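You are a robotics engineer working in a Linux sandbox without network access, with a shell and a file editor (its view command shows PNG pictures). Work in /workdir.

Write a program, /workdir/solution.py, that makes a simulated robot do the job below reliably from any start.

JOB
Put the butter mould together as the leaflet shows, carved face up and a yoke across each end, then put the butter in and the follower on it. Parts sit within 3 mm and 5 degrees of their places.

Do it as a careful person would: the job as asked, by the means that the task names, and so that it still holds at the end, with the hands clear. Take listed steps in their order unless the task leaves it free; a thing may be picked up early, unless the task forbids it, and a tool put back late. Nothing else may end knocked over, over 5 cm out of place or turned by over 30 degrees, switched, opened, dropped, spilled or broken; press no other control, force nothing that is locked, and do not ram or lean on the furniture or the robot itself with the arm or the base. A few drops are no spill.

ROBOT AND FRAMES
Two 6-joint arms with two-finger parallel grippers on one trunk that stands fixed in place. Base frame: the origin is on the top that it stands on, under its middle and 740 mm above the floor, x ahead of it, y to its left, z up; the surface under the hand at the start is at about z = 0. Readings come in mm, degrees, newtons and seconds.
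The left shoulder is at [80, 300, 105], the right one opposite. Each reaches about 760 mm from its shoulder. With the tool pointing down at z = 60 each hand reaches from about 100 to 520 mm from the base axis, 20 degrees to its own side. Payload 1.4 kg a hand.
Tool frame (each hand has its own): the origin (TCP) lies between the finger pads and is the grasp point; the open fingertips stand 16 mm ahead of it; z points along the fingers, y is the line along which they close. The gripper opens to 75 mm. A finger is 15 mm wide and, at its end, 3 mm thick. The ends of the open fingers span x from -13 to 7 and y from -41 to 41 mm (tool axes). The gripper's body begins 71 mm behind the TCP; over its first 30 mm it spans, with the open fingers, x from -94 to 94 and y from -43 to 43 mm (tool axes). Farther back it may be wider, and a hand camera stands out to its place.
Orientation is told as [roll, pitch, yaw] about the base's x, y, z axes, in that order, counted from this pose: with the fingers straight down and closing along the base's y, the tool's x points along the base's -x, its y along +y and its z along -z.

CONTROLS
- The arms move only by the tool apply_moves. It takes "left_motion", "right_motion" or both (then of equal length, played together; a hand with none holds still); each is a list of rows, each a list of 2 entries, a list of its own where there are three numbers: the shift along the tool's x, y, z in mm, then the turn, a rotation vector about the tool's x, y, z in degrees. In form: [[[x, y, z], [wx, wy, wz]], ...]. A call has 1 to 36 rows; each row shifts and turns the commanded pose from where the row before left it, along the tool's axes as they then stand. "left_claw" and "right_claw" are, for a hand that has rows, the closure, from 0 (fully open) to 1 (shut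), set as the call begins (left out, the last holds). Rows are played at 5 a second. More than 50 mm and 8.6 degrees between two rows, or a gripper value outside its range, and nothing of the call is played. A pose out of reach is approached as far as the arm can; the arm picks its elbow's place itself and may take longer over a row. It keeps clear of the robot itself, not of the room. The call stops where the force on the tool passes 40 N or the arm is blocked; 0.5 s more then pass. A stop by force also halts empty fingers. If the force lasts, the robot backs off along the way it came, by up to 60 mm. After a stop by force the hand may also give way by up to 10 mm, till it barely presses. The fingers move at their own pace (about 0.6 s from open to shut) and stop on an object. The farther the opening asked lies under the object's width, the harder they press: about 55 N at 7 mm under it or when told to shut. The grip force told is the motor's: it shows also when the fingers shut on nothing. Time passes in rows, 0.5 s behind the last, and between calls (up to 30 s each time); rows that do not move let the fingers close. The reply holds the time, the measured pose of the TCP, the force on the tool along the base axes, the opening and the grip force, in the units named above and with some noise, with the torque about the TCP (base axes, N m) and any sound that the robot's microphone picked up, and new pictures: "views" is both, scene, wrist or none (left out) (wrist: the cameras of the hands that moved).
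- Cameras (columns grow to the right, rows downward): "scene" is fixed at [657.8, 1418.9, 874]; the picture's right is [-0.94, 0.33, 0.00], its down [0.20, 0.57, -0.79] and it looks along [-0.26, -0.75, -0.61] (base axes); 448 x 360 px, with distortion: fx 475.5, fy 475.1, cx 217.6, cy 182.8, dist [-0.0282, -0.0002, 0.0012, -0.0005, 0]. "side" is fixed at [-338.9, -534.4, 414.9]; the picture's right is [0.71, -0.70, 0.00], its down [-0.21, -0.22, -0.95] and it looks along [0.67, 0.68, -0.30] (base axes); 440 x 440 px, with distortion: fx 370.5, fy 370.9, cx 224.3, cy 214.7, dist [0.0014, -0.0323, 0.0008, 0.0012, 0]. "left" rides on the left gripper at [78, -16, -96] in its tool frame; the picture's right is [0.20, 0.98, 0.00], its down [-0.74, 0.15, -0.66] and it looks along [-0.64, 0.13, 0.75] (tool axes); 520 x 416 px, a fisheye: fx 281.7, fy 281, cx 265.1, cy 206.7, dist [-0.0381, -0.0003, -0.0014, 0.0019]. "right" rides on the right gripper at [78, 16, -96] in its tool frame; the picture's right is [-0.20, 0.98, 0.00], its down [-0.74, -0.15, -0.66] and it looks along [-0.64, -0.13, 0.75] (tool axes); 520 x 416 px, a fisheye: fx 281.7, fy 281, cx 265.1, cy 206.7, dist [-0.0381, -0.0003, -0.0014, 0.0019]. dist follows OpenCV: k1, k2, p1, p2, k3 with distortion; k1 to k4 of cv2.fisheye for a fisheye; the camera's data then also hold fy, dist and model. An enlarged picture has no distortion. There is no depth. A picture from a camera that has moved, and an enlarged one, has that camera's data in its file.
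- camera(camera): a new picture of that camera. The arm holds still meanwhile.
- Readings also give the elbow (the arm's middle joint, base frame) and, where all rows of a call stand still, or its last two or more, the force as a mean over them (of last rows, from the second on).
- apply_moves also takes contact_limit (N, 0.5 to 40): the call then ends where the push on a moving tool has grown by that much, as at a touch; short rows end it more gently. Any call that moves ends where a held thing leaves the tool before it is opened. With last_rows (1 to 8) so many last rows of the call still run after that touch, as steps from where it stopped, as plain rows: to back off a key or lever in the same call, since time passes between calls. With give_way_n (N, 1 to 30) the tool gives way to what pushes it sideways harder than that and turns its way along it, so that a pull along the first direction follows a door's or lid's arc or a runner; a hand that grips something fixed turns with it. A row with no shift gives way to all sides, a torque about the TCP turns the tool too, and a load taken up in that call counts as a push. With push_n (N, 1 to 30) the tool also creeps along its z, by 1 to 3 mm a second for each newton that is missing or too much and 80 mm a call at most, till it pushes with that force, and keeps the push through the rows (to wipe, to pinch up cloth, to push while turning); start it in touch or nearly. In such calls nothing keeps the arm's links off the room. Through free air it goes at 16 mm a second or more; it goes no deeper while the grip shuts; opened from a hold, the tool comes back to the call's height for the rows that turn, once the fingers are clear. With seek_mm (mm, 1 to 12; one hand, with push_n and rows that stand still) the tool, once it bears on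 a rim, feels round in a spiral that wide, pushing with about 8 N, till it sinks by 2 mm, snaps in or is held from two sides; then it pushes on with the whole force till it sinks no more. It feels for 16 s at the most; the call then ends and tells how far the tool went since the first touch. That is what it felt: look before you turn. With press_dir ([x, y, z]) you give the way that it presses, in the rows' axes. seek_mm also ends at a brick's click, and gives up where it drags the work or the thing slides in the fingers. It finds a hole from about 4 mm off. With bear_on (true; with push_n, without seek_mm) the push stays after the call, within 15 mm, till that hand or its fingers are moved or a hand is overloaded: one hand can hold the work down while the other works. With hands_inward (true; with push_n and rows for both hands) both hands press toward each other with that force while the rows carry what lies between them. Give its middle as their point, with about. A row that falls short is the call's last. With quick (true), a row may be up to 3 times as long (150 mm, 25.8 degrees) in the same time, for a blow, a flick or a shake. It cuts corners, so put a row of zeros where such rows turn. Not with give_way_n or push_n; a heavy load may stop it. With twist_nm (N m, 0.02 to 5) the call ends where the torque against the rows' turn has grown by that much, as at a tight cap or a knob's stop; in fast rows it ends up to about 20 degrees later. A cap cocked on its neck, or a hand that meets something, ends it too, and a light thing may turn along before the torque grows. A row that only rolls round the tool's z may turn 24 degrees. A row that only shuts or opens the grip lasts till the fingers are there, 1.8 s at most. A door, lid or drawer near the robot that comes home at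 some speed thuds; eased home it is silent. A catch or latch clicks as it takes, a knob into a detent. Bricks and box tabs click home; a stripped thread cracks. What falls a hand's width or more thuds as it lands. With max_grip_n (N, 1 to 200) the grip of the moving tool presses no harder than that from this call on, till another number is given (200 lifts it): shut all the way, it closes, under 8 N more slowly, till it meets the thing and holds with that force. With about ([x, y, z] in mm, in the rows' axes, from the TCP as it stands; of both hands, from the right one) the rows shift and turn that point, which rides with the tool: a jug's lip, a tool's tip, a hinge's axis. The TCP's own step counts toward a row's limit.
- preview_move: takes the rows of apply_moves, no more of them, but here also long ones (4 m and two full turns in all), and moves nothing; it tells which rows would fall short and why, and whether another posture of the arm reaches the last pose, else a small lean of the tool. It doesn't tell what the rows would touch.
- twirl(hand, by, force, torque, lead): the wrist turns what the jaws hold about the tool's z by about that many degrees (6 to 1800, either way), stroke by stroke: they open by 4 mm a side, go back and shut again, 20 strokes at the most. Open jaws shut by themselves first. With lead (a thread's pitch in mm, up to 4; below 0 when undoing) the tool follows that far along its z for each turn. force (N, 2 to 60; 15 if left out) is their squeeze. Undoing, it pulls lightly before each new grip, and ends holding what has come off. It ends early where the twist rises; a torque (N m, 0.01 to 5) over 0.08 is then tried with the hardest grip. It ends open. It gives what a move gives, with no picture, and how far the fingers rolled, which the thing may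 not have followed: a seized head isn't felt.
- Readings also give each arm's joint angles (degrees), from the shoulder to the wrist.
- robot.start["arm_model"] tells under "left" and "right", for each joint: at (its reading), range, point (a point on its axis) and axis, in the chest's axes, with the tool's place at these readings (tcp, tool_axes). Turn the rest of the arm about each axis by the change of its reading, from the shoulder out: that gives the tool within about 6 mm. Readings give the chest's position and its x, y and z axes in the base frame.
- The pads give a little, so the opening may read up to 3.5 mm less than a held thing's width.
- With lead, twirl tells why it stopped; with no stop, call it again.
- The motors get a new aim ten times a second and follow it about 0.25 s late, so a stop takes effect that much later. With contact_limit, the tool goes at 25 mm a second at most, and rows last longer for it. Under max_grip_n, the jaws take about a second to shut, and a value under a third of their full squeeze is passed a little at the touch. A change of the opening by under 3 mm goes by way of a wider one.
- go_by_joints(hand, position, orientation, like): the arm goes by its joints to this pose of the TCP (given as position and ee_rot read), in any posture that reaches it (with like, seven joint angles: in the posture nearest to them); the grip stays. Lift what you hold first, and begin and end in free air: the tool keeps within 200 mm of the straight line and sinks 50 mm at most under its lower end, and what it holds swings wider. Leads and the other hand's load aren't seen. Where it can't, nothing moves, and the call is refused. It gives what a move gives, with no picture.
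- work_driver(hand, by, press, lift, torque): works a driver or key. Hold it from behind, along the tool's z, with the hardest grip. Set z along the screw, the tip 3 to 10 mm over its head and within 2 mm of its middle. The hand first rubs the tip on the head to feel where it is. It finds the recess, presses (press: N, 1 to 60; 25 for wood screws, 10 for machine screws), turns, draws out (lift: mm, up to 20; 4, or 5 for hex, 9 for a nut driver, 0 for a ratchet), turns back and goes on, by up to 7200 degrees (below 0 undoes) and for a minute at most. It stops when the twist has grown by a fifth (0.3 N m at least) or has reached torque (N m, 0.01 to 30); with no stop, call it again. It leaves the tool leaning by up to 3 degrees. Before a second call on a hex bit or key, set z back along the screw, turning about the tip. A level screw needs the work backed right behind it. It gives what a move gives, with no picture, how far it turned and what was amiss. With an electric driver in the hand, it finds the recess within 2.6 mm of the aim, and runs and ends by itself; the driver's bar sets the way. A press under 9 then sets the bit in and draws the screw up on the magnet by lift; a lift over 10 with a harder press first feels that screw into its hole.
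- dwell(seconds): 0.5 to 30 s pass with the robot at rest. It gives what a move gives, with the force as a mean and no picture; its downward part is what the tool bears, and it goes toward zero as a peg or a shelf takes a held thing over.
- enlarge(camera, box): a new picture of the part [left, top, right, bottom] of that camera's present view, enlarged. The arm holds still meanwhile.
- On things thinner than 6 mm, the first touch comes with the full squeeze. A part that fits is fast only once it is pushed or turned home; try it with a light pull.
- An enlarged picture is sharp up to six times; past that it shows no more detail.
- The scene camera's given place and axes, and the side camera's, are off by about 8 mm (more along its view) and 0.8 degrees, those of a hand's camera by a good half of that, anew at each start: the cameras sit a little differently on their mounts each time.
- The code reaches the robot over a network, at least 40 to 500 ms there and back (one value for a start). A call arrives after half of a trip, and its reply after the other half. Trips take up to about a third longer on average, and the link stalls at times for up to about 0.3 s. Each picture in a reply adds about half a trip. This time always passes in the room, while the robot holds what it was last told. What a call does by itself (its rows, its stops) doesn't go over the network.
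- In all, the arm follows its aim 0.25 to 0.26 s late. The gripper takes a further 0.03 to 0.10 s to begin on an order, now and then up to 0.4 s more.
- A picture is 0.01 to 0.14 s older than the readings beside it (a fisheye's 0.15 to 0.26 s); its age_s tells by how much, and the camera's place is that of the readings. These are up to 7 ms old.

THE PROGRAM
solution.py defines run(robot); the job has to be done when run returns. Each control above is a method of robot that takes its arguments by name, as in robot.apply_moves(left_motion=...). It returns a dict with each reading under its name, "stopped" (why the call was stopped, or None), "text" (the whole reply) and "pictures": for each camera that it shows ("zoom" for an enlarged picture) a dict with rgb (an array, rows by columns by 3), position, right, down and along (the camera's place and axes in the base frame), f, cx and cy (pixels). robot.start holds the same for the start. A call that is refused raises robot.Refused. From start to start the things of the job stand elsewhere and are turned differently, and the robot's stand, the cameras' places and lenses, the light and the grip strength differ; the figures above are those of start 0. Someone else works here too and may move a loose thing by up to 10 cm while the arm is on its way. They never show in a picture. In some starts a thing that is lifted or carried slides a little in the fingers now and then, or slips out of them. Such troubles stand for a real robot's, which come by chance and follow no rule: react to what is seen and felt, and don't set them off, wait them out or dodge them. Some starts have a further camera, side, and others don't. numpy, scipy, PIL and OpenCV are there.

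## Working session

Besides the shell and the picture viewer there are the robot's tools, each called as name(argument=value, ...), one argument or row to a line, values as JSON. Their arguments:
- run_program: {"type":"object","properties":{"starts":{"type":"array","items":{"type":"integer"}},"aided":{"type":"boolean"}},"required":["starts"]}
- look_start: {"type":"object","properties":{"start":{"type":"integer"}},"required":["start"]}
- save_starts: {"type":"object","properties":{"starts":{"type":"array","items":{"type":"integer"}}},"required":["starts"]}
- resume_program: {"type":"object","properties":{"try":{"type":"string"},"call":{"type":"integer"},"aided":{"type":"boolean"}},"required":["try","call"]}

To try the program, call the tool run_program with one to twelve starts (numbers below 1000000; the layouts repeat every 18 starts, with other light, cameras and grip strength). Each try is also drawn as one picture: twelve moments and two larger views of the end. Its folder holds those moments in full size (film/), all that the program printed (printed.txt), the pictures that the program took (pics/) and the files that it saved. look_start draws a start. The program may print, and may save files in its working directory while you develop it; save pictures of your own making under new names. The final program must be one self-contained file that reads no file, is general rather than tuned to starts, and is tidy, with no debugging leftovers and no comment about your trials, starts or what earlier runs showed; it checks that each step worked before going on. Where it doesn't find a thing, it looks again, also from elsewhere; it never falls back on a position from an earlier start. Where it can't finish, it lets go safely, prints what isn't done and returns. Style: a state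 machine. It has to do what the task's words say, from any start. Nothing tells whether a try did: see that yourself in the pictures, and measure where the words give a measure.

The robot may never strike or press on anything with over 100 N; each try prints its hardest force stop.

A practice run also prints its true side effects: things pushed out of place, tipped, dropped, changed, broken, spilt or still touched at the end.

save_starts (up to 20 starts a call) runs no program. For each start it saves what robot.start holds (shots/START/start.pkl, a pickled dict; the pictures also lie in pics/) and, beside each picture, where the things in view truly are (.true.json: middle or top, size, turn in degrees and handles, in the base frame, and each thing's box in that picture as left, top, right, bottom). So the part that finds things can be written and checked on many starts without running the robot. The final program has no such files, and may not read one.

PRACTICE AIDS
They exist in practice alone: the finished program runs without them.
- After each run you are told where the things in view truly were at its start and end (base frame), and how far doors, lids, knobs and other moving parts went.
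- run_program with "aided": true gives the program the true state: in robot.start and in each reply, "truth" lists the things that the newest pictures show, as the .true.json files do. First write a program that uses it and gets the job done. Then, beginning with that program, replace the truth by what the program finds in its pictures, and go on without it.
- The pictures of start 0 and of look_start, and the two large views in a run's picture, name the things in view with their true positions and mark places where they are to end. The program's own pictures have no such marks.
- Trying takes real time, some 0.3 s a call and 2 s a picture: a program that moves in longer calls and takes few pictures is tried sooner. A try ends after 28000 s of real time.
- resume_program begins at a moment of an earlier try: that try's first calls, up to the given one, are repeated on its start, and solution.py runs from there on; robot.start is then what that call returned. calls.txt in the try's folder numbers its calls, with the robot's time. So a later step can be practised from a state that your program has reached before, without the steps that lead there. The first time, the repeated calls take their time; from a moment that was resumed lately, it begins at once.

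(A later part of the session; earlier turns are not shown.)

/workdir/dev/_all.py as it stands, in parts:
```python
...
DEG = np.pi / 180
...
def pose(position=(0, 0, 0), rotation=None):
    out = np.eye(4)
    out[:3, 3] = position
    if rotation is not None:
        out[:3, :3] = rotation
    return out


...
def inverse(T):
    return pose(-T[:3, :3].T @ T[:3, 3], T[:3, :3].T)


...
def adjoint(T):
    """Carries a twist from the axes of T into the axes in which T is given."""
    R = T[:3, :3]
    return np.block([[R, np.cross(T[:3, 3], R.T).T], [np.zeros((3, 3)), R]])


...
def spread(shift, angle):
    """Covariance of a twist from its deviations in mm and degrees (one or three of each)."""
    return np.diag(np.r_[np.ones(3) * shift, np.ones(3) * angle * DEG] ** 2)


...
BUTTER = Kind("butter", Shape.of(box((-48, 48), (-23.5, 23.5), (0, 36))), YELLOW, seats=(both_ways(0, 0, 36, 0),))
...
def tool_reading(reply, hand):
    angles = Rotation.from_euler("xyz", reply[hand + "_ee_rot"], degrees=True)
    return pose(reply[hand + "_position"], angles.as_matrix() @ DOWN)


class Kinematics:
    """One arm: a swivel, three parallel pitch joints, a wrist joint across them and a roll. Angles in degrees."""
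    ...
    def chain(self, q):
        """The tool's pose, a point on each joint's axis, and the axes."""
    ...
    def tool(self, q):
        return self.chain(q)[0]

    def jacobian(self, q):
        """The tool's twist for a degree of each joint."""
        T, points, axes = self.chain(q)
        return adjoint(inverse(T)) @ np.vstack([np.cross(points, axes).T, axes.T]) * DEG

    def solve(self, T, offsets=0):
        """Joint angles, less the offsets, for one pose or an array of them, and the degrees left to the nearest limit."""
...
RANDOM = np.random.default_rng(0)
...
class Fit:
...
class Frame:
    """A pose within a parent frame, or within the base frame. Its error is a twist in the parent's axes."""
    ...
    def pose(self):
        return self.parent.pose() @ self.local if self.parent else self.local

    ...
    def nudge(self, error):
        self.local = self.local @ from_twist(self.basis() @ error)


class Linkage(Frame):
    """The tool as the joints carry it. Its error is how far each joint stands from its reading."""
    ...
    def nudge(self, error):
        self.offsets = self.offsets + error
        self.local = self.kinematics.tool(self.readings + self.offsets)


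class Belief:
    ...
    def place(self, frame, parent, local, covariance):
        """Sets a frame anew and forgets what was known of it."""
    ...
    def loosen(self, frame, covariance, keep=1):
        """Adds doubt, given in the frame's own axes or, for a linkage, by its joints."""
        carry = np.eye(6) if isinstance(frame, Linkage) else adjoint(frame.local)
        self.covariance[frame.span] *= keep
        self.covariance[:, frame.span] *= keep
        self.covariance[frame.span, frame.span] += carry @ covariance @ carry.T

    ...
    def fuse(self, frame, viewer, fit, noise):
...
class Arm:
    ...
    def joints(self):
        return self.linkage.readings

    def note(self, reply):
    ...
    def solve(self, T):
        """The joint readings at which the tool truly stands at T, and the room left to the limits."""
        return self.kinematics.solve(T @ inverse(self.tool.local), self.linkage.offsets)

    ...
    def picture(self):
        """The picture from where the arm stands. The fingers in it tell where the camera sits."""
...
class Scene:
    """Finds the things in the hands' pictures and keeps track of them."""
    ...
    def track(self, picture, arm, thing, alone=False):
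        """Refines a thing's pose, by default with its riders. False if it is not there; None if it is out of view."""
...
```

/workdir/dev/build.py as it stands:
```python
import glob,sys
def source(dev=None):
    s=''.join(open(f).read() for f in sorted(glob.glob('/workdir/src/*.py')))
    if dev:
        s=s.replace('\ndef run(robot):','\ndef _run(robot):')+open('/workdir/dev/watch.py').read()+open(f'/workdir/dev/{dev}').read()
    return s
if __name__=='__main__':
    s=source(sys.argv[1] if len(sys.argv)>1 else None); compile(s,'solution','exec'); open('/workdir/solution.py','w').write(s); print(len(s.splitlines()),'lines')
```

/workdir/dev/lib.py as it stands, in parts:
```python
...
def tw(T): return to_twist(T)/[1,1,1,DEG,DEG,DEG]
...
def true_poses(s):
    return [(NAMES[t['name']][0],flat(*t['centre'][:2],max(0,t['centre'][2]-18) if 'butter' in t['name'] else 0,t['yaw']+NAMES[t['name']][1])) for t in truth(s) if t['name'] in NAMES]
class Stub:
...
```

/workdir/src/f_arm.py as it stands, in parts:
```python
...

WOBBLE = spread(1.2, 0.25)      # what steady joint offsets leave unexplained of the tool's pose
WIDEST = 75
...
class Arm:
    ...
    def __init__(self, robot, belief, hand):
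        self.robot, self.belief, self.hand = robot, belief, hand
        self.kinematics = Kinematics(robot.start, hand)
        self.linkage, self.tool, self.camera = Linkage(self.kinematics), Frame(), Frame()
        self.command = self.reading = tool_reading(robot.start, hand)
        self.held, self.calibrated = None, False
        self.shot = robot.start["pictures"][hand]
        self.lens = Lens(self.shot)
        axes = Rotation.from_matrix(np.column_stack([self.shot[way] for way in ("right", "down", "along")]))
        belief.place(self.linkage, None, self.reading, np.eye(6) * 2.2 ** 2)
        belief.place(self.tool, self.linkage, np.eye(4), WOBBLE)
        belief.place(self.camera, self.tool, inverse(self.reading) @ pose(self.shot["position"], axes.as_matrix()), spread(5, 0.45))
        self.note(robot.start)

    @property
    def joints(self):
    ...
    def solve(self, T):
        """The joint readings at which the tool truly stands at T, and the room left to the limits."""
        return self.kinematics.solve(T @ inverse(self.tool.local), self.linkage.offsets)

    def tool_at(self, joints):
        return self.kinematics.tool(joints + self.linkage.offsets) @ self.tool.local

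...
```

View /workdir/dev/m1.png

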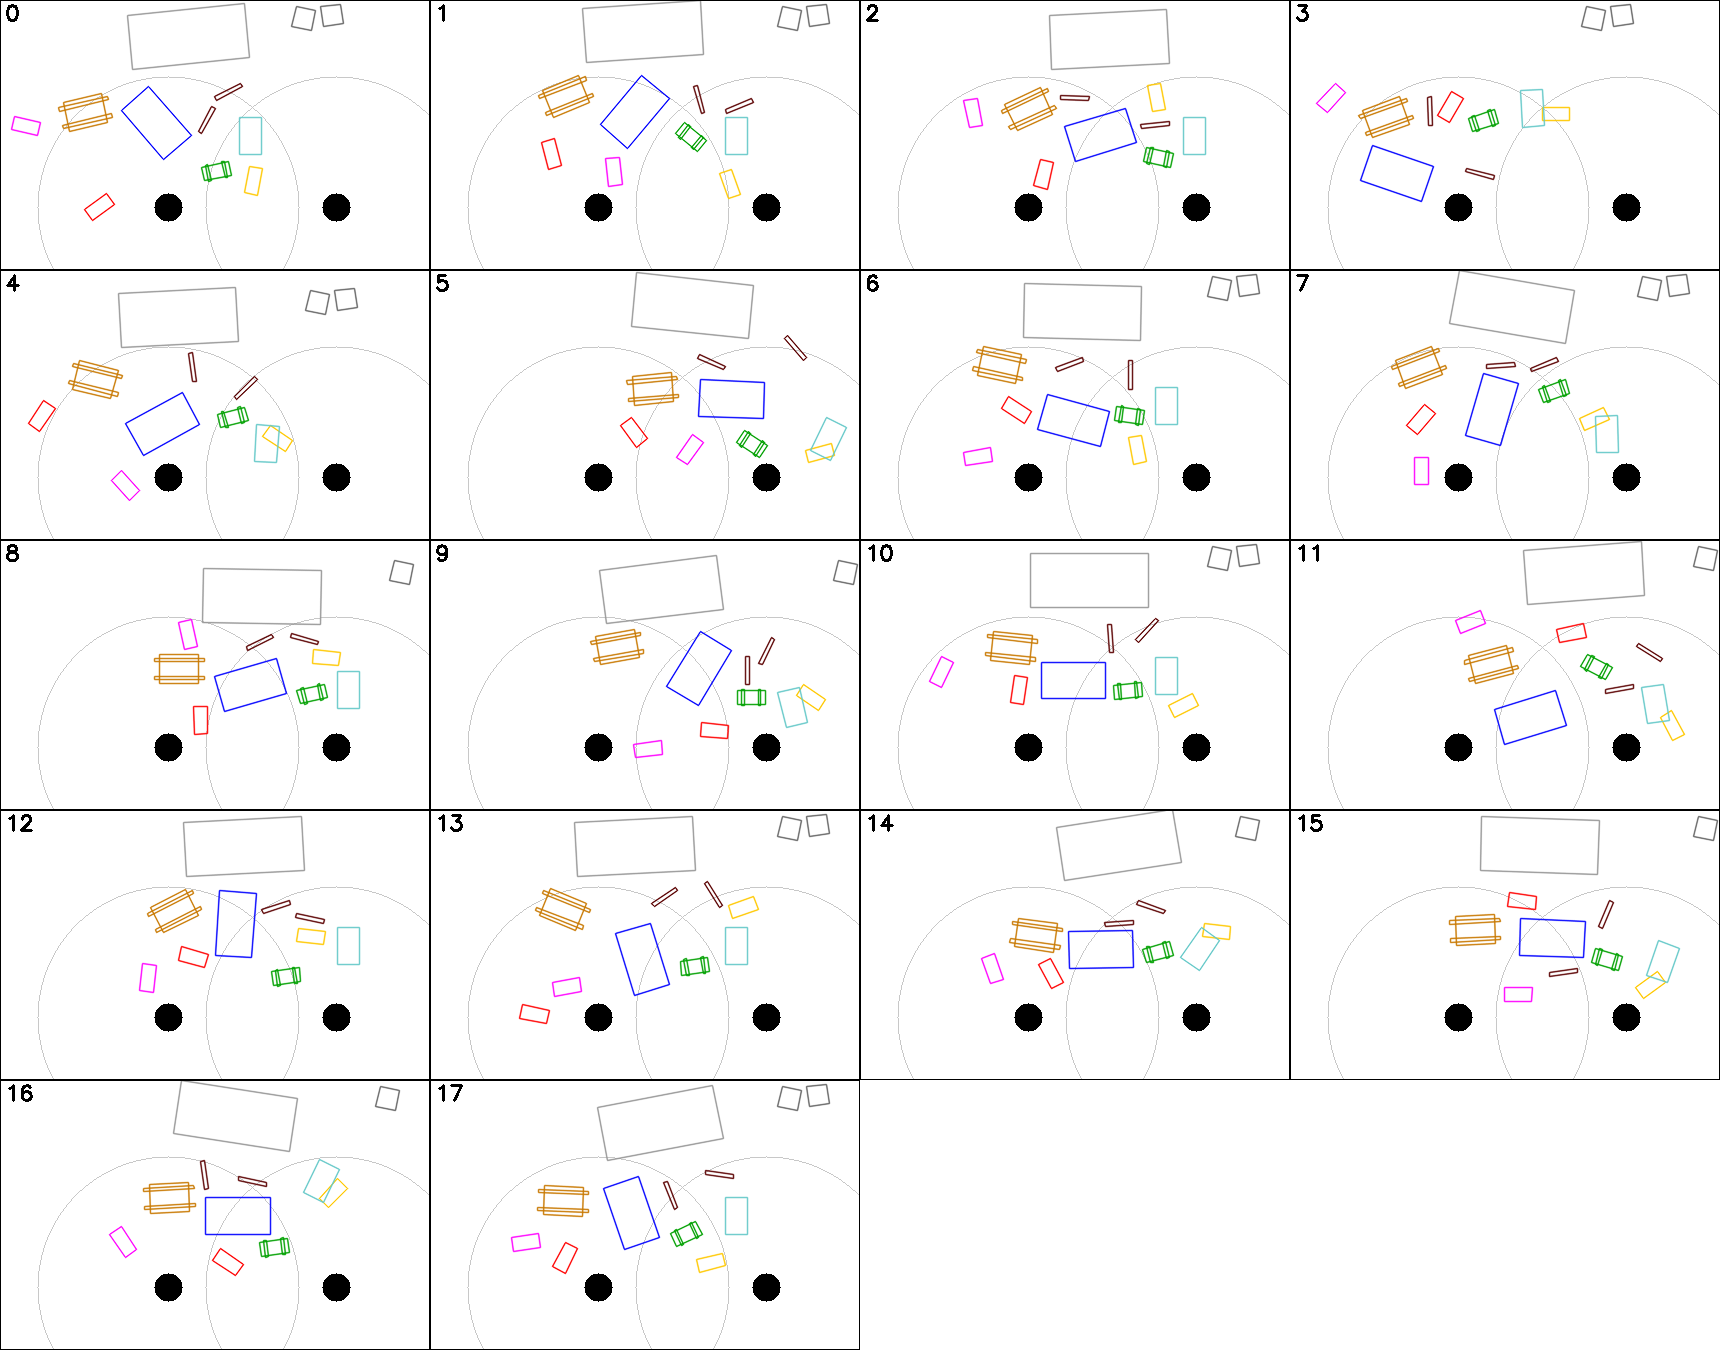

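```bash
cd /workdir; cat > dev/anch.py <<'E'
from lib import *
for s in sys.argv[1:]:
    d=f'/workdir/runs/007_start{s}'; s=int(s); log=pickle.load(open(d+'/log.pkl','rb')); S=Scene(Stub(log[0][2])); tp=true_poses(s)
    for a in S.arms: a.picture()
    left=list(tp)
    for t in S.things:
        if t.parent is None:
            k=next(i for i,(kk,G) in enumerate(left) if kk is t.kind); G=left.pop(k)[1]
            S.belief.place(t,None,G,spread([.5,.5,.3],[.2,.2,.5]) if t.kind is not BUTTER else spread(4,6)); t.lost=False
    print('start',s, [a.kinematics.foot for a in S.arms])
    for n,kw,r in log[1:]:
        for a in S.arms:
            a.note(r)
            if a.shot is None: continue
            pic=a.picture(); T0=a.camera.pose(); res=[]
            for t in S.things:
                if t.parent is None: res.append({True:'+',False:'x',None:'.'}[S.track(pic,a,t)])
            dT=a.camera.pose()@inverse(T0)
            print(' ',a.hand[0],''.join(res),'q',a.joints.round(),'off',a.linkage.offsets,'wob',tw(a.tool.local))
E
timeout 300 python3 dev/anch.py 0 7
```

```text
start 0 [array([ 60.1, 299.9, 105.1]), array([  60.1, -300.1,  105.1])]
  l ++.++... q [-110.  -17.  109.   78.   46.   86.] off [-4.24  3.75 -2.2   0.33 -0.59 -5.58] wob [-0.67 -0.28 -0.86 -0.13  0.08  0.08]
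  l ..x..x.. q [ 35.   8.  81.  68.  57. 109.] off [-4.24  3.75 -2.2   0.33 -0.59 -5.58] wob [-0.03 -0.01 -0.04 -0.01  0.    0.  ]
  l x.x...xx q [ 39. -12.  81.  71. 102. 106.] off [-4.24  3.75 -2.2   0.33 -0.59 -5.58] wob [-0.01 -0.01 -0.02 -0.    0.    0.  ]
  l +..+.... q [-21. -10. 100.  79.  79.  41.] off [-2.84  0.71 -1.   -1.07 -0.57 -2.31] wob [ 3.36  0.37 -2.24  0.74 -0.12 -0.37]
  l .+.++... q [-39. -10.  88.  80.  83.  34.] off [-2.41  0.3  -0.81 -1.45 -0.5  -1.79] wob [ 1.47 -0.38 -1.74  0.78 -0.35 -0.14]
  l ..x..+x. q [  3. -12. 122.  68.  34.  63.] off [-2.13  0.13 -0.65 -1.59 -0.3  -1.52] wob [ 0.92  1.27 -0.7  -0.09  0.04 -0.11]
  l +++....+ q [-39.  -4.  95.  75.  62.  91.] off [-2.28 -0.4  -0.11 -1.7  -0.57 -1.87] wob [ 0.36  3.26 -0.83 -0.07  0.18  0.22]
  r ........ q [-39.  -1.  85.  81.  70.  66.] off [0. 0. 0. 0. 0. 0.] wob [0. 0. 0. 0. 0. 0.]
  r ........ q [-23.   8.  66.  79.  66.  42.] off [0. 0. 0. 0. 0. 0.] wob [0. 0. 0. 0. 0. 0.]
  r ........ q [-18. -11.  97.  81.  85.  35.] off [0. 0. 0. 0. 0. 0.] wob [0. 0. 0. 0. 0. 0.]
  r .....+++ q [42. 11. 63. 77. 81. 72.] off [-0.97  0.05 -0.13 -0.01 -0.06  0.45] wob [ 0.   -0.06  0.11 -0.   -0.    0.01]
  r +.+..+++ q [42. 15. 74. 78. 68. 92.] off [ 0.65  0.51 -1.34  0.9   1.91  1.99] wob [-0.02  0.53  0.56 -0.05 -0.11  0.13]
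  r ........ q [-45.  -4.  87.  59.  83.  68.] off [ 0.65  0.51 -1.34  0.9   1.91  1.99] wob [-0.    0.04  0.05 -0.   -0.01  0.01]
  r .....+.. q [-13.  -7.  89.  78.  63.  93.] off [ 0.78  1.23 -2.56  1.5   2.23  2.14] wob [-0.4   2.51 -0.63 -0.12 -0.2  -0.03]
start 7 [array([ 60.1, 300.1, 105.1]), array([  60.1, -299.9,  105.1])]
  l ++++..++ q [-50. -19. 113.  75.  52. 109.] off [-0.98  0.2  -0.11  0.8  -2.03 -2.09] wob [-0.25 -0.09 -0.29 -0.05  0.03  0.03]
  l +.+..+++ q [  7.  -6. 117.  62.  39. 109.] off [-1.32  0.3  -0.11  1.06 -1.86 -2.45] wob [-1.29  0.11 -1.33 -0.05 -0.39 -0.03]
  l ...++... q [-73.  -3.  86.  81.  87. 111.] off [-1.22  0.13  0.48  0.39 -2.49 -2.11] wob [ 1.62  1.3  -0.08 -0.26  0.47 -0.2 ]
  l ++.++... q [-86.  13.  88.  81.  54.  80.] off [-1.03  0.38  0.13  0.75 -2.35 -2.05] wob [ 1.43  0.64  0.77 -0.18  0.38 -0.21]
  l +.+..++. q [38. 27. 67. 73. 65. 87.] off [-1.15  0.26  0.12  0.75 -2.2  -2.14] wob [-0.85 -0.98 -1.08 -0.34 -0.35  0.18]
  l ..+..+.. q [33. 31. 64. 68. 29. 69.] off [-1.07  0.25  0.07  0.74 -2.01 -2.02] wob [-0.42  0.2  -0.8  -0.4  -0.22 -0.02]
  l +++...++ q [-19. -10.  90.  76.  66.  97.] off [-1.03  0.31 -0.07  0.75 -1.99 -1.99] wob [ 0.61 -1.51 -0.71  0.16  0.15  0.18]
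  r ........ q [-39.  -7.  80.  79.  67.  77.] off [0. 0. 0. 0. 0. 0.] wob [0. 0. 0. 0. 0. 0.]
  r ........ q [-43.  -8.  83.  78.  86.  59.] off [0. 0. 0. 0. 0. 0.] wob [0. 0. 0. 0. 0. 0.]
  r ..+..++. q [-32.  -2.  91.  79.  52. 104.] off [-4.32 -1.1  -1.52  1.15 -2.03 -0.46] wob [-0.23  0.09 -0.46  0.07  0.05 -0.01]
  r +..+..xx q [ 47.   4.  77.  77.  61. 110.] off [-2.41  1.5  -4.17  1.07 -1.52  0.73] wob [ 2.38  1.02  1.78  0.14  0.28 -0.1 ]
  r .....+.. q [-70.   1. 108.  65.  52. 100.] off [-2.33  2.11 -5.24  1.43 -1.13  0.57] wob [-1.31  2.84 -0.2  -0.17 -0.22 -0.44]
  r ........ q [-93. -18.  99.  78.  75.  76.] off [-2.33  2.11 -5.24  1.43 -1.13  0.57] wob [-0.54  1.17 -0.08 -0.07 -0.09 -0.18]
  r +xx..x.x q [28. 28. 59. 71. 52. 85.] off [-1.83  1.93 -5.23  1.22 -1.01  1.28] wob [ 1.4   0.92  0.63 -0.34  0.31  0.27]
```

```bash
cd /workdir; cat > dev/anch2.py <<'E'
from lib import *
import copy
out=[]
for s in sys.argv[2:]:
    d=f'/workdir/runs/007_start{s}'; s=int(s); log=pickle.load(open(d+'/log.pkl','rb')); S=Scene(Stub(log[0][2])); tp=true_poses(s)
    for a in S.arms: a.picture()
    left=list(tp); G0={}
    for t in S.things:
        if t.parent is None:
            k=next(i for i,(kk,G) in enumerate(left) if kk is t.kind); G0[t]=left.pop(k)[1]; t.lost=False
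    B=S.belief; mounts={a:(a.camera.local.copy()) for a in S.arms}; last={a:a.joints.copy() for a in S.arms}
    for n,kw,r in log:
        for a in S.arms:
            a.note(r)
            if a.shot is None: continue
            pic=a.picture(); best=None
            for rep in range(3):
                for t,G in G0.items(): B.place(t,None,G,spread([.4,.4,.3],[.2,.2,.4]) if t.kind is not BUTTER else spread(4,6))
                B.place(a.camera,a.tool,mounts[a],spread(1e-3,1e-3)); B.place(a.tool,a.linkage,np.eye(4),spread(1e-3,1e-3))
                a.linkage.offsets=np.zeros(6) if best is None else best[1].copy(); a.linkage.nudge(0); B.loosen(a.linkage,np.eye(6)*2.2**2,0)
                ts=[t for t in G0]; ts=ts if rep==0 else [ts[i] for i in RANDOM.permutation(len(ts))]
                res=[S.track(pic,a,t) for t in ts]; sc=sum(x is True for x in res)-sum(x is False for x in res)
                if best is None or sc>best[0]: best=(sc,a.linkage.offsets.copy(),B.covariance[a.linkage.span,a.linkage.span].copy(),sum(x is False for x in res))
                if best[3]==0: break
            if best[0]>=2 and best[3]==0: out.append((s,a.hand,a.joints.copy(),best[1],best[2]))
pickle.dump(out,open(sys.argv[1],'wb'))
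E
(timeout 500 python3 dev/anch2.py /tmp/o1.pkl 0 1 3 4 5 7 & timeout 500 python3 dev/anch2.py /tmp/o2.pkl 8 9 11 13 14 16; wait); python3 - <<'E'
import pickle,numpy as np
np.set_printoptions(precision=1,suppress=True,linewidth=200)
o=pickle.load(open('/tmp/o1.pkl','rb'))+pickle.load(open('/tmp/o2.pkl','rb'))
print(len(o))
for s,h,q,off,C in sorted(o,key=lambda e:e[:2]):
    if s in(0,4,7,16): print(s,h[0],q.round().astype(int),off,np.sqrt(np.diag(C)))
E
```

```text
127
0 l [ 0 25 73 82 90  1] [ 0.3 -3.1  3.5 -4.   0.7  0.4] [0.1 0.4 0.5 0.4 0.1 0.2]
0 l [-110  -17  109   78   46   86] [-4.6  4.4 -2.7  1.2 -0.8 -6.7] [0.4 0.3 0.4 0.2 0.3 0.4]
0 l [ 35   8  81  68  57 109] [ 1.9 -1.6  1.  -2.8  2.   1.9] [0.5 0.7 0.9 0.6 0.6 0.3]
0 l [ 39 -12  81  71 102 106] [ 2.1 -1.1 -0.8 -0.9  1.4  2.3] [0.5 0.5 0.6 0.3 0.5 0.2]
0 l [-21 -10 100  79  79  41] [-2.2 -2.5  1.1 -1.9 -0.1 -1.7] [0.4 0.5 0.5 0.3 0.3 0.4]
0 l [-39 -10  88  80  83  34] [-2.6 -1.  -0.2 -1.9 -0.7 -1.8] [0.5 0.5 0.6 0.3 0.4 0.4]
0 l [  3 -12 122  68  34  63] [ 0.  -2.8  1.  -0.7  1.4 -0.9] [0.4 0.5 0.4 0.5 0.3 0.7]
0 l [-39  -4  95  75  62  91] [-2.7 -1.5  0.5 -0.9 -0.6 -2.9] [0.3 0.3 0.4 0.2 0.3 0.3]
0 r [42 11 63 77 81 72] [-0.1 -0.5 -0.7  0.9  0.9  1.6] [0.8 0.9 1.5 0.9 0.9 0.7]
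0 r [42 15 74 78 68 92] [ 0.9 -0.3 -0.3  0.   2.2  2.6] [0.3 0.5 0.9 0.6 0.4 0.3]
4 l [ 0 25 77 78 90  1] [-0.7  2.4 -3.6  3.5 -1.4  1.8] [0.2 0.5 0.7 0.6 0.2 0.3]
4 l [-58 -13 103  81  60  97] [ 1.2  1.8 -0.5  1.7 -1.5  3.8] [0.2 0.2 0.3 0.1 0.2 0.3]
4 l [ 29 -10 116  64  50  94] [-2.1  0.1  0.3  3.  -0.4 -0.1] [0.8 0.9 1.3 1.1 0.8 1.3]
4 l [-12 -14  92  79  84  68] [ 0.1  0.8 -0.   1.4 -0.6  2.8] [0.6 0.5 0.4 0.2 0.5 0.5]
4 l [ -6   1 109  70  41  64] [-1.1  2.2 -2.6  3.6 -0.6  1.8] [0.3 0.5 0.5 0.5 0.3 0.5]
4 l [  28  -16  102   76  134 -106] [-1.6  1.6 -0.6  0.6 -1.8  0.5] [0.2 0.3 0.3 0.1 0.2 0.3]
4 r [ 14  -5 103  69  48  68] [-0.6 -1.  -0.8  1.1 -1.  -1. ] [0.4 0.5 0.5 0.5 0.4 0.5]
4 r [ 47   1  92  57  61 109] [ 0.  -1.1  0.8 -0.5 -1.1 -0.5] [0.5 0.7 1.1 0.9 0.6 0.5]
4 r [ 38  -5  96  75  85 108] [-0.1 -0.3 -1.6  1.4 -2.  -0.2] [1.  0.9 1.2 0.8 1.  1.1]
7 l [ 0 25 74 81 90  1] [-0.7  1.5 -2.6  2.1 -2.1 -2.2] [0.1 0.4 0.6 0.4 0.1 0.2]
7 l [-50 -19 113  75  52 109] [-1.1  0.4 -0.3  1.  -2.2 -2.4] [0.3 0.3 0.3 0.1 0.2 0.4]
7 l [  7  -6 117  62  39 109] [-1.2  0.2 -1.1  2.5 -0.8 -2.7] [0.4 0.5 0.6 0.6 0.4 0.7]
7 l [-73  -3  86  81  87 111] [-4.4 -7.9  2.1  0.6 -5.6 -3.3] [0.9 1.2 0.8 0.4 0.7 0.5]
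7 l [-86  13  88  81  54  80] [-0.9 -0.7  0.9  0.6 -2.7 -2. ] [0.3 0.3 0.4 0.2 0.2 0.3]
7 l [38 27 67 73 65 87] [-0.8  0.8 -1.4  2.1 -0.9 -2.3] [0.3 0.6 1.  0.7 0.4 0.5]
7 l [-19 -10  90  76  66  97] [-0.7  0.4 -0.7  1.1 -1.8 -2.1] [0.4 0.5 0.5 0.3 0.4 0.3]
7 r [-32  -2  91  79  52 104] [-3.7 -0.7 -1.1  0.6 -2.2 -0.2] [0.6 0.9 0.9 0.5 0.4 0.6]
7 r [ 47   4  77  77  61 110] [ 1.1 -1.7  0.2 -2.5 -1.3  5.8] [0.5 0.7 1.1 0.8 0.5 0.5]
7 r [-70   1 108  65  52 100] [-3.7  0.7 -4.9  2.5 -1.3 -0.6] [1.1 1.5 1.2 0.9 0.8 0.9]
7 r [28 28 59 71 52 85] [ 0.4 -4.3  5.  -4.9 -0.7  5. ] [0.2 0.4 0.7 0.5 0.3 0.2]
16 l [ 0 25 73 82 89  1] [ 0.8  1.1 -2.   1.8  2.   0.7] [0.2 0.4 0.6 0.4 0.2 0.3]
16 l [-73 -12 102  73  59 110] [1.7 0.3 0.4 1.1 2.4 1.7] [0.3 0.3 0.4 0.2 0.3 0.3]
16 l [  3   2 108  57  41  96] [ 0.5  2.  -2.2  2.5  2.7  0.5] [0.2 0.3 0.3 0.2 0.2 0.2]
16 l [48 25 61 81 70 35] [-0.   0.9 -1.2  1.7  2.7  0.3] [0.1 0.4 0.6 0.3 0.2 0.1]
16 l [42 22 66 77 85 60] [ 0.3  0.6 -0.9  1.7  2.8  0.1] [0.2 0.4 0.6 0.4 0.2 0.1]
16 l [47 17 52 80 68 85] [-0.2  1.1 -1.4  2.3  2.9 -0.3] [0.3 0.6 0.8 0.5 0.3 0.2]
16 l [-73 -13 102  74  59 110] [1.5 0.5 0.  1.3 2.4 1.6] [0.3 0.3 0.4 0.2 0.3 0.3]
16 r [ 42  11  71  78  63 110] [ 0.4 -1.4  0.7 -1.4 -0.6  1.9] [0.3 0.4 0.7 0.4 0.3 0.2]
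16 r [-16  -2  95  77  47  87] [-2.4 -0.7 -0.3  0.7 -1.4 -1.3] [0.3 0.5 0.6 0.3 0.3 0.3]
16 r [-80 -13 118  73  35 100] [-2.1  1.1 -3.7  2.7 -0.  -2. ] [0.9 1.1 0.7 0.8 0.5 1.1]
```

```bash
cd /workdir; cat > dev/anch3.py <<'E'
from lib import *
np.set_printoptions(precision=1)
o=pickle.load(open('/tmp/o1.pkl','rb'))+pickle.load(open('/tmp/o2.pkl','rb'))
groups={}
for s,h,q,off,C in o: groups.setdefault((s,h),[]).append((q,off,C))
def run(foot_t,foot_r,gain,wob,show=False):
    tot=0;n=0
    for (s,h),g in sorted(groups.items()):
        K=Kinematics(pickle.load(open(f'/workdir/runs/007_start{s}/log.pkl','rb'))[0][2],h) if (s,h) not in KK else KK[s,h]; KK[s,h]=K
        A=[];y=[];N=[]
        for q,off,C in g:
            J=K.jacobian(q+off); Ji=np.linalg.inv(J); T=K.tool(q+off)
            A.append(np.hstack([np.eye(6),Ji@adjoint(inverse(T)@pose(K.foot*[1,1,0])),Ji,np.diag(q-[0,10,85,75,90,0])])); y.append(off); N.append(C+Ji@wob@Ji.T)
        from scipy.linalg import block_diag
        A=np.vstack(A);y=np.concatenate(y);N=block_diag(*N)
        P=block_diag(np.eye(6)*2**2,spread(foot_t,foot_r),spread(.7,.45),np.eye(6)*gain**2)
        Sg=A@P@A.T+N; w=np.linalg.solve(Sg,y); x=P@A.T@w; chi=y@w
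        tot+=min(chi,3*len(y))+np.linalg.slogdet(Sg)[1]; n+=len(y)
        if show and len(g)>=4: print(s,h[0],len(g),'chi %.1f'%(chi/len(y)),'off',x[:6],'foot',x[6:9],x[9:12]/DEG,'gain%',x[18:]*100)
    return tot
KK={}
for args in [(0,0,0),(3,0,0),(8,0,0),([8,8,0],0,0),(15,0,0),(8,.5,0),(8,1,0),(0,1,0),(0,0,.01),(8,0,.01),(8,0,.004)]:
    print(args,[round(run(*args,w)) for w in (spread(.5,.1),spread(1.2,.25),spread(2.5,.4))])
run(8,.3,.002,spread(1.2,.25),True)
E
timeout 300 python3 dev/anch3.py
```

```text
(0, 0, 0) [937, 976, 783]
(3, 0, 0) [620, 381, 478]
(8, 0, 0) [595, 352, 473]
([8, 8, 0], 0, 0) [579, 322, 445]
(15, 0, 0) [659, 416, 536]
(8, 0.5, 0) [301, 237, 431]
(8, 1, 0) [327, 264, 458]
(0, 1, 0) [1011, 933, 736]
(0, 0, 0.01) [1000, 819, 731]
(8, 0, 0.01) [524, 388, 525]
(8, 0, 0.004) [520, 354, 486]
0 l 8 chi 0.7 off [ 0.4  0.5 -0.2 -3.6  0.6  0.6] foot [-13.9   1.4   1.6] [-0.1 -0.5 -0. ] gain% [-0.   0.   0.  -0.  -0.2  0.1]
1 l 8 chi 1.7 off [-0.8 -0.1  0.2  1.1 -3.2 -1.8] foot [ 5.4  3.2 -2.3] [ 0.2 -0.7  0. ] gain% [-0.1  0.  -0.  -0.1 -0.2  0.1]
1 r 4 chi 0.9 off [ 0.2 -0.8  0.4  0.2  1.2  2. ] foot [ 1.6 -0.6  0.1] [-0.2 -0.2  0. ] gain% [ 0.   0.  -0.  -0.  -0.1 -0.1]
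3 l 5 chi 0.6 off [ 0.   0.3 -0.6  0.1  1.3  3. ] foot [-0.6 -0.3 -2.2] [-0.3 -0.5 -0. ] gain% [ 0.   0.  -0.  -0.  -0.1  0.1]
4 l 6 chi 1.1 off [-0.2  0.2  0.4  2.8 -1.2  2.2] foot [13.4  2.8 -2.2] [-0.2 -0.6  0. ] gain% [-0.1 -0.  -0.   0.  -0.1  0.1]
5 l 4 chi 0.9 off [-0.3  0.3  0.6 -0.2 -0.   5.2] foot [-1.1  6.2  3. ] [ 0.4 -0.3  0. ] gain% [ 0.   0.   0.  -0.1  0.   0. ]
5 r 5 chi 0.8 off [ 0.2  0.4 -0.   3.7  1.4 -0.9] foot [12.3 -0.2 -1.5] [-0.1 -0.4  0. ] gain% [ 0. -0.  0. -0. -0. -0.]
7 l 7 chi 3.6 off [-0.6 -0.   1.   0.2 -2.2 -1.8] foot [3.9 2.8 3.8] [ 0.6 -0.4  0. ] gain% [ 0.   0.1  0.  -0.  -0.2  0.2]
7 r 4 chi 0.9 off [-0.5  0.9 -2.1 -2.6 -1.5  3.8] foot [-18.7  -5.4   2.2] [-0.2  0.1 -0. ] gain% [-0.  0. -0. -0. -0.  0.]
8 l 7 chi 0.5 off [-0.4 -0.  -0.3 -1.  -1.3 -1.8] foot [-5.9  1.7 -1.3] [ 0.2 -0.3  0. ] gain% [-0.1  0.  -0.  -0.1 -0.  -0. ]
8 r 4 chi 0.7 off [-0.2 -0.1 -0.4 -0.2 -0.3  2.1] foot [-2.5 -4.2  0.1] [-0.2 -0.3 -0. ] gain% [ 0.  -0.   0.   0.  -0.1 -0. ]
9 l 5 chi 0.2 off [-0.4  0.  -0.9  0.2  1.2  1. ] foot [-6.3 -0.3 -2.2] [ 0.1 -0.   0. ] gain% [-0.2  0.  -0.1  0.  -0.  -0. ]
9 r 7 chi 1.0 off [ 0.3 -0.8  0.5  3.1  1.2 -0.4] foot [12.3  2.6 -4. ] [-0.7 -0.3  0. ] gain% [-0.1  0.1 -0.  -0.2 -0.1  0.1]
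11 l 6 chi 0.5 off [ 0.3  0.3  0.5  1.2  0.5 -1.7] foot [ 6.5  0.4 -0.5] [-0.  -0.5 -0. ] gain% [-0.1 -0.   0.1 -0.  -0.1 -0.1]
11 r 8 chi 0.5 off [-0.3  0.7 -1.1  0.2 -0.9  1.9] foot [-3.1 -2.6 -0.8] [-0.2 -0.4 -0. ] gain% [ 0.   0.  -0.1 -0.  -0.  -0.2]
13 l 6 chi 1.9 off [ 0.1 -0.1  0.9 -0.6  0.5 -0.2] foot [1.6 0.2 2.1] [ 0.4 -0.6 -0. ] gain% [-0.1  0.1  0.  -0.  -0.2  0.1]
13 r 4 chi 1.2 off [-0.6  0.1 -0.3  1.6 -2.6 -2. ] foot [ 3.7 -4.7 -1.3] [-0.3 -0.3 -0. ] gain% [-0.   0.  -0.1 -0.  -0.1 -0. ]
14 l 6 chi 0.5 off [-0.5  0.6 -0.5 -1.6 -0.8 -1.5] foot [-9.1  2.6  1.5] [ 0.  -0.2  0. ] gain% [ 0.   0.  -0.  -0.  -0.  -0.1]
14 r 5 chi 0.6 off [ 0.1  0.6 -0.1  1.   0.7 -3.3] foot [4.2 1.8 2.1] [-0.1 -0.4  0. ] gain% [-0.1  0.   0.   0.  -0.1 -0. ]
16 l 7 chi 0.6 off [ 0.4  0.2 -0.2  2.1  2.   0.5] foot [ 7.8 -1.2 -2.8] [-0.1 -0.4 -0. ] gain% [-0.1 -0.1  0.  -0.  -0.1  0. ]
```

```bash
cd /workdir; cat > dev/anch4.py <<'E'
from lib import *
from scipy.linalg import block_diag
np.set_printoptions(precision=2)
o=pickle.load(open('/tmp/o1.pkl','rb'))+pickle.load(open('/tmp/o2.pkl','rb'))
groups={}
for s,h,q,off,C in o: groups.setdefault((s,h),[]).append((q,off,C))
KK={}
for s,h in groups:
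    st=pickle.load(open(f'/workdir/runs/007_start{s}/log.pkl','rb'))[0][2]; K=Kinematics(st,h); KK[s,h]=K,K.solve(tool_reading(st,h))[0]
def lever(K,q):
    T,p,ax=K.chain(q); com=T[:3,3]-T[:3,2]*130-T[:3,0]*25
    ms=[(0.6,(p[1]+p[2])/2,1),(0.6,p[2],1),(0.5,(p[2]+p[3])/2,2),(0.4,p[3],2),(0.4,p[4],3),(1.0,com,5)]
    return np.array([sum(m*np.cross(c-p[j],-Z)@ax[j] for m,c,k in ms if k>=j)/100 for j in range(6)])
def run(home=3,foot_r=.3,sd=(.5,.5,.8,2,2,2.3),wob=spread(.8,.18),sag=1,gs=0,show=False,tilt=0):
    tot=0; GG=0; Gy=0; parts=[]
    for (s,h),g in sorted(groups.items()):
        K,q0=KK[s,h]; T0=K.tool(q0); J0=T0[:3,:3]@K.jacobian(q0)[:3]
        A=[];y=[];N=[];G=[]
        for q,off,C in g:
            J=K.jacobian(q+off); Ji=np.linalg.inv(J); T=K.tool(q+off); F=Ji@adjoint(inverse(T)@pose(T0[:3,3]))
            L=lever(K,q)-lever(K,q0)
            A.append(np.hstack([np.eye(6)-F[:,:3]@J0,F,Ji,np.diag(L)])); y.append(off); N.append(C+Ji@wob@Ji.T); G.append(np.hstack([np.diag(L),F,Ji]))
        A=np.vstack(A);y=np.concatenate(y);N=block_diag(*N);G=np.vstack(G)
        P=block_diag(np.diag(sd)**2,spread(home,foot_r),spread(.7,.45),np.eye(6)*gs**2)
        Sg=A@P@A.T+N; Si=np.linalg.inv(Sg); parts.append((s,h,A,y,P,Si,G,np.linalg.slogdet(Sg)[1]))
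        if y@Si@y<4*len(y): GG=GG+G.T@Si@G; Gy=Gy+G.T@Si@y
    P0=block_diag(np.eye(6)*(sag+1e-6)**2,spread(5*tilt+1e-6,1*tilt+1e-6),spread(2*tilt+1e-6,1*tilt+1e-6)); Cg=np.linalg.inv(GG+np.linalg.inv(P0)); gl=Cg@Gy
    for s,h,A,y,P,Si,G,ld in parts:
        r=y-G@gl; chi=r@Si@r; tot+=min(chi,3*len(y))+ld; x=P@A.T@Si@r
        if show and len(y)>=30: print(s,h[0],len(y)//6,'chi %.1f'%(chi/len(y)),'off',x[:6],'home',x[6:9],x[9:12]/DEG)
    if show: print('sag',gl[:6],np.sqrt(np.diag(Cg))[:6],'\nfoot',gl[6:9],gl[9:12]/DEG,'tool',gl[12:15],gl[15:]/DEG)
    return round(tot)
for k in [{},dict(sag=0),dict(tilt=1),dict(sag=0,tilt=1),dict(home=1),dict(home=2),dict(home=6),dict(foot_r=0),dict(foot_r=.15),dict(foot_r=.6),dict(gs=.05),dict(gs=.15),dict(wob=spread(.3,.08)),dict(wob=spread(.5,.12)),dict(wob=spread(1.2,.25))]: print({a:(b if a!='wob' else np.sqrt(b[0,0])) for a,b in k.items()},run(**k))
run(show=True,tilt=1)
E
timeout 300 python3 dev/anch4.py
```

```text
{} -175
{'sag': 0} -23
{'tilt': 1} -286
{'sag': 0, 'tilt': 1} -244
{'home': 1} -224
{'home': 2} -206
{'home': 6} -98
{'foot_r': 0} -18
{'foot_r': 0.15} -118
{'foot_r': 0.6} -174
{'gs': 0.05} -169
{'gs': 0.15} -142
{'wob': np.float64(0.3)} -76
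{'wob': np.float64(0.5)} -167
{'wob': np.float64(1.2)} -106
0 l 8 chi 0.6 off [ 0.23  0.57  0.43 -4.26  0.51  0.52] home [ 1.9   0.03 -1.73] [ 0.03 -0.09 -0.08]
1 l 8 chi 1.7 off [-0.65  0.17  0.64  0.45 -3.21 -1.88] home [ 0.18 -0.78  0.37] [ 0.2  -0.31  0.23]
3 l 5 chi 0.4 off [ 0.12  0.34 -0.07 -0.59  1.26  3.16] home [-2.28  1.71 -2.2 ] [-0.23 -0.09 -0.04]
4 l 6 chi 0.9 off [-0.12  0.39  0.45  2.89 -1.14  2.06] home [ 0.33 -1.44 -0.52] [-0.17 -0.4   0.04]
5 r 5 chi 0.8 off [ 0.4   0.39 -0.18  3.66  1.4  -0.52] home [-2.   -1.22 -0.18] [ 0.03 -0.08  0.14]
7 l 7 chi 3.8 off [-0.35  0.23  1.07 -0.01 -2.09 -1.8 ] home [ 0.01 -0.84  0.61] [0.55 0.05 0.13]
8 l 7 chi 0.5 off [-0.28  0.1  -0.05 -1.56 -1.24 -1.82] home [ 0.75 -0.06 -0.73] [0.23 0.13 0.1 ]
9 l 5 chi 0.4 off [-0.03  0.09 -0.56 -0.49  1.05  1.43] home [-1.02  1.08 -1.23] [0.12 0.37 0.01]
9 r 7 chi 0.9 off [ 0.16 -0.23  0.44  2.67  0.96 -0.48] home [-1.15  0.49  1.47] [-0.38  0.08  0.06]
11 l 6 chi 0.4 off [ 0.23  0.48  0.52  1.03  0.53 -1.86] home [ 0.17  0.15 -1.79] [-0.09 -0.13 -0.08]
11 r 8 chi 0.6 off [-0.13  0.6  -0.2  -0.77 -0.94  1.99] home [0.53 0.54 0.13] [-0.1   0.11 -0.05]
13 l 6 chi 1.6 off [ 0.11  0.28  0.96 -0.93  0.57 -0.22] home [ 0.84 -0.62  0.02] [ 0.44 -0.27 -0.04]
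14 l 6 chi 0.6 off [-0.22  0.65  0.22 -2.62 -1.21 -1.29] home [ 1.57  0.79 -1.67] [0.1  0.12 0.08]
14 r 5 chi 0.5 off [ 0.12  0.47  0.13  0.85  0.6  -3.19] home [ 0.24 -0.98  0.33] [ 0.04 -0.03  0.04]
16 l 7 chi 0.7 off [ 0.3   0.38 -0.07  1.81  1.96  0.47] home [ 0.5   1.16 -1.22] [-0.03 -0.   -0.11]
sag [ 0.    0.04  0.32  0.16  0.93 -1.2 ] [1.   0.01 0.09 0.09 0.24 0.55] 
foot [-0.06  0.13 -0.05] [-0.12 -0.57 -0.08] tool [-0.1   0.32 -2.89] [-0.02 -0.08 -0.13]
```

```bash
cd /workdir; python3 - <<'E'
import re
p='src/f_arm.py'; s=open(p).read()
s=s.replace("WOBBLE = spread(1.2, 0.25)      # what steady joint offsets leave unexplained of the tool's pose","JOINT_DOUBT = np.array([0.5, 0.6, 0.9, 2.3, 2.3, 2.5])     # degrees between a joint and its reading\nWOBBLE = spread(1.0, 0.22)      # what steady offsets leave unexplained of the tool's pose")
s=s.replace("self.linkage, self.tool, self.camera = Linkage(self.kinematics), Frame(), Frame()","self.foot, self.linkage, self.tool, self.camera = Frame(), Linkage(self.kinematics), Frame(), Frame()")
s=s.replace("""        belief.place(self.linkage, None, self.reading, np.eye(6) * 2.2 ** 2)
""","""        belief.place(self.foot, None, np.eye(4), spread(20, 0.5))
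        belief.place(self.linkage, self.foot, self.reading, np.diag(JOINT_DOUBT ** 2))
""")
s=s.replace("""        self.note(robot.start)
""","""        self.note(robot.start)
        belief.fuse(self.linkage, belief.ground, Fit(self.reading, spread(1, 0), np.zeros(6), 1), spread([2, 2, 3], 0))
""")
s=s.replace("return self.kinematics.solve(T @ inverse(self.tool.local), self.linkage.offsets)","return self.kinematics.solve(inverse(self.foot.local) @ T @ inverse(self.tool.local), self.linkage.offsets)")
s=s.replace("return self.kinematics.tool(joints + self.linkage.offsets) @ self.tool.local","return self.foot.local @ self.kinematics.tool(joints + self.linkage.offsets) @ self.tool.local")
open(p,'w').write(s)
E
(timeout 400 python3 dev/det.py 0 1 3 4 5 7 > /tmp/a.txt & timeout 400 python3 dev/det.py 8 9 11 13 14 16 > /tmp/b.txt; wait); cat /tmp/a.txt /tmp/b.txt; cat dev/lag.py; timeout 100 python3 dev/lag.py 2>&1 | tail -30 | cut -c1-170
```

```text
0 0+base 0+side 0+foll 1+end  1+butt 2+yoke 2+yoke 3+prin | [] max err [2.77 5.02 1.92 0.5 ] sw sd [0.39, 0.4] 24 s
1 0+base 0+side 0+foll 1+end  1+butt 1+yoke 1+yoke 2+prin | [] max err [2.68 5.09 1.39 0.49] sw sd [0.38, 0.38] 11 s
3 0+butt 0+yoke 1+base 1+side 1+foll 1+yoke 3+end  3+prin | [] max err [4.58 2.83 2.52 0.7 ] sw sd [0.38, 0.39] 8 s
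4 0+base 0+side 0+end  0+prin 0+yoke 0+yoke 1+butt 2+foll | [] max err [1.73 5.97 2.2  0.78] sw sd [0.38, 0.39] 7 s
5 0+base 0+side 0+prin 0+foll 2+end  2+yoke 3+yoke 7+butt | [] max err [4.58 4.15 7.1  0.52] sw sd [0.38, 0.38] 12 s
7 0+base 0+side 0+yoke 0+yoke 1+end  1+butt 2+prin 2+foll | [] max err [2.63 5.52 1.1  0.42] sw sd [0.38, 0.39] 10 s
8 0+side 0+prin 0+foll 1+base 2+end  2+butt 2+yoke 3+yoke | [] max err [3.24 2.11 0.44 0.89] sw sd [0.38, 0.38] 19 s
9 0+side 0+foll 1+end  1+prin 1+butt 1+yoke 2+base 6+yoke 7-butt 8-end  8-yoke 9+end  10+yoke 13+butt | [] max err [6.49 7.52 8.1  0.63] sw sd [0.39, 0.38] 18 s
11 0+base 0+end  0+prin 0+yoke 1+side 1+foll 4+yoke(BAD [-92. 953.  -0.  80.]) 7+butt | [] max err [ 91.55 957.65   1.4   80.01] sw sd [0.38, 0.38] 11 s
13 0+base 0+end  0+butt 0+yoke 1+side 2+foll 3+yoke 4+prin | [] max err [3.57 3.43 1.49 0.77] sw sd [0.39, 0.39] 8 s
14 0+side 0+prin 0+foll 1+base 1+end  1+yoke 1+yoke 2+butt | [] max err [1.73 2.44 1.35 0.44] sw sd [0.38, 0.38] 14 s
16 0+base 0+side 0+prin 0+yoke 1+end  1+yoke 2+butt 3+foll | [] max err [3.86 3.48 4.55 0.66] sw sd [0.38, 0.39] 9 s
from v0 import *
import c_kin
for run,h in(('006_start10','left'),('006_start8','right'),('005_start20','left')):
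    log=pickle.load(open(f'/workdir/runs/{run}/log.pkl','rb')); st=log[0][2]; K=c_kin.Kinematics(st,h)
    cmd=c_kin.tool_reading(st,h); qp=K.solve(cmd)[0]; print(run,h); n=0
    for nm,k,r in log[1:]:
        if nm!='apply_moves' or h+'_motion' not in k: continue
        for a,b in k[h+'_motion']: cmd=cmd@from_twist(np.r_[a,np.array(b)*DEG])
        qc=K.solve(cmd)[0]; q=K.solve(c_kin.tool_reading(r,h))[0]; n+=1
        if n<(48 if run=='006_start10' else 12): print('%2d'%len(k[h+'_motion']),'moved',' '.join('%7.2f'%v for v in q-qp),'| lead',' '.join('%5.2f'%v for v in qc-q),'| F',r[h+'_contact_force'],'t %.1f'%r['t'])
        qp=q
 1 moved   -0.10   -0.37   -0.13    0.03    0.01   -0.23 | lead  0.19 -0.30 -0.38  0.07 -0.06 -0.27 | F [1.2, -0.1, -1.1] t 42.9
 1 moved    0.07   -0.01   -0.06   -0.01    0.06    0.07 | lead  0.14 -0.09 -0.46  0.19 -0.06 -0.18 | F [0.6, 0.6, -0.5] t 43.7
 4 moved    0.06    0.04    1.53   -1.84   -0.07    0.04 | lead  0.08 -0.03  0.16 -0.23  0.00 -0.22 | F [2.1, -1.0, 0.7] t 45.1
 3 moved   -0.14    0.05   -2.00    2.29    0.01   -0.11 | lead  0.22 -0.18  0.00 -0.27 -0.00 -0.11 | F [0.9, -0.1, 1.0] t 46.3
 5 moved  -13.69    8.47  -20.08    9.68   -0.86  -12.70 | lead  0.52  0.33 -0.86  1.35 -0.39  0.17 | F [-1.8, 0.1, -0.8] t 47.8
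 4 moved    0.32   -0.31    7.43   -5.95    0.05    0.07 | lead  0.20 -0.23 -0.27  0.13 -0.44  0.10 | F [1.8, -1.4, 0.9] t 49.3
006_start8 right
 3 moved   -0.23   -5.37   -0.63    0.10   -0.04   -0.04 | lead  0.23 -0.63  0.63 -0.10  0.04  0.04 | F [0.2, 0.0, -1.2] t 2.5
 7 moved   16.86  -58.33   58.17  -20.46   -2.02   11.96 | lead  0.37  0.06 -0.12 -0.50 -0.20  0.62 | F [0.0, -0.2, 0.3] t 4.8
19 moved    4.58   17.97  -12.40   19.67  -10.50 -125.55 | lead  0.13  0.35 -0.52  0.62 -0.21 -0.33 | F [-1.1, -0.5, -0.5] t 9.5
31 moved    4.72    5.96   -4.56    3.29   25.84  225.62 | lead  0.51  0.44 -0.39  0.38  0.38  0.91 | F [-1.0, -0.9, -0.4] t 16.9
10 moved   25.03   -6.12    7.99   -7.69   19.44  -33.16 | lead  0.19 -0.23  0.25 -0.58  0.80 -0.51 | F [-0.6, 0.0, -0.2] t 19.8
10 moved  -28.18  -14.10   -2.23  -12.11  -32.29  -72.19 | lead -0.13  0.10  0.18 -1.06 -0.52 -0.66 | F [0.7, -0.2, -0.6] t 22.8
 9 moved  -28.46    6.04    8.03    5.49  -33.35  -71.89 | lead -0.17  0.28 -0.15  0.86 -0.78 -1.11 | F [0.4, 1.2, -0.6] t 25.2
 8 moved   10.81    6.20   -6.19    8.12    6.30  -35.46 | lead  0.40 -0.13 -0.21  0.55  0.74 -0.13 | F [-0.2, 0.0, -0.8] t 27.8
 6 moved    1.44   15.45  -27.13  -13.87    0.73   23.70 | lead -0.52  0.55 -0.84 -0.14 -0.01 -0.09 | F [-0.5, -0.4, -0.8] t 30.2
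 8 moved   -0.19   36.23  -18.46    5.40   -0.21   22.89 | lead  0.21  0.45 -0.14 -0.09  0.18  0.76 | F [-2.2, -0.4, -1.0] t 32.5
11 moved    7.25   -7.78   -7.95   -4.07   23.91   72.09 | lead  0.35 -0.30 -0.14 -0.40  0.77  0.62 | F [2.6, 1.3, 0.6] t 35.6
005_start20 left
 4 moved   -0.27   -2.79   -0.11    0.10   -0.07    0.03 | lead  0.27 -0.21  0.10 -0.10  0.06 -0.03 | F [2.0, 0.4, 0.9] t 1.6
15 moved   46.32    6.76  -13.40    1.92    6.01    5.97 | lead -0.15  0.26 -0.30  0.46  0.28  0.40 | F [-1.5, 1.2, -1.7] t 5.3
35 moved  -22.55  -29.81   42.48  -10.55  -15.64   93.49 | lead  0.09 -0.00  0.02 -0.57 -0.57  0.69 | F [-0.5, 0.6, -0.6] t 13.2
36 moved   36.90   28.40  -35.01   10.82   23.91 -106.99 | lead -0.04  0.17 -0.11  0.24  0.72 -1.15 | F [-1.5, 1.2, -0.6] t 21.3
 5 moved    2.05    1.48   -1.75    0.62    1.62   -6.73 | lead -0.05  0.28 -0.32  0.26  0.50 -0.47 | F [0.5, -0.8, 0.3] t 23.1
21 moved   12.51  -10.24   17.32   -0.44    4.56  -73.33 | lead  0.05 -0.09 -0.24  0.11  0.54 -0.64 | F [0.3, -0.9, 0.2] t 28.2
 9 moved    0.79   -3.10    0.63   -2.47    1.06   30.33 | lead -0.24 -0.09 -0.58  0.08  0.38  0.33 | F [0.8, -2.0, 0.7] t 30.8
26 moved  -26.84  -10.83   15.38  -24.03  -13.68   65.34 | lead -0.12 -0.44  0.25 -0.39 -0.35  0.59 | F [0.2, -1.9, 0.0] t 36.9
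19 moved    2.86    6.50   -7.49    6.77  -10.37  -71.90 | lead  0.03  0.36 -0.36  0.54 -0.38 -0.62 | F [-0.3, 0.5, 0.8] t 41.5
17 moved    8.03   11.62  -21.31   15.05   15.41   21.35 | lead -0.10  0.24 -0.26  0.48  0.51  0.52 | F [-1.1, 2.1, -0.9] t 45.8
19 moved   -2.38  -10.92    8.89   -1.20    8.39   72.29 | lead -0.13 -0.24  0.15 -0.41  0.52  0.43 | F [0.3, -0.4, 0.9] t 50.4
```

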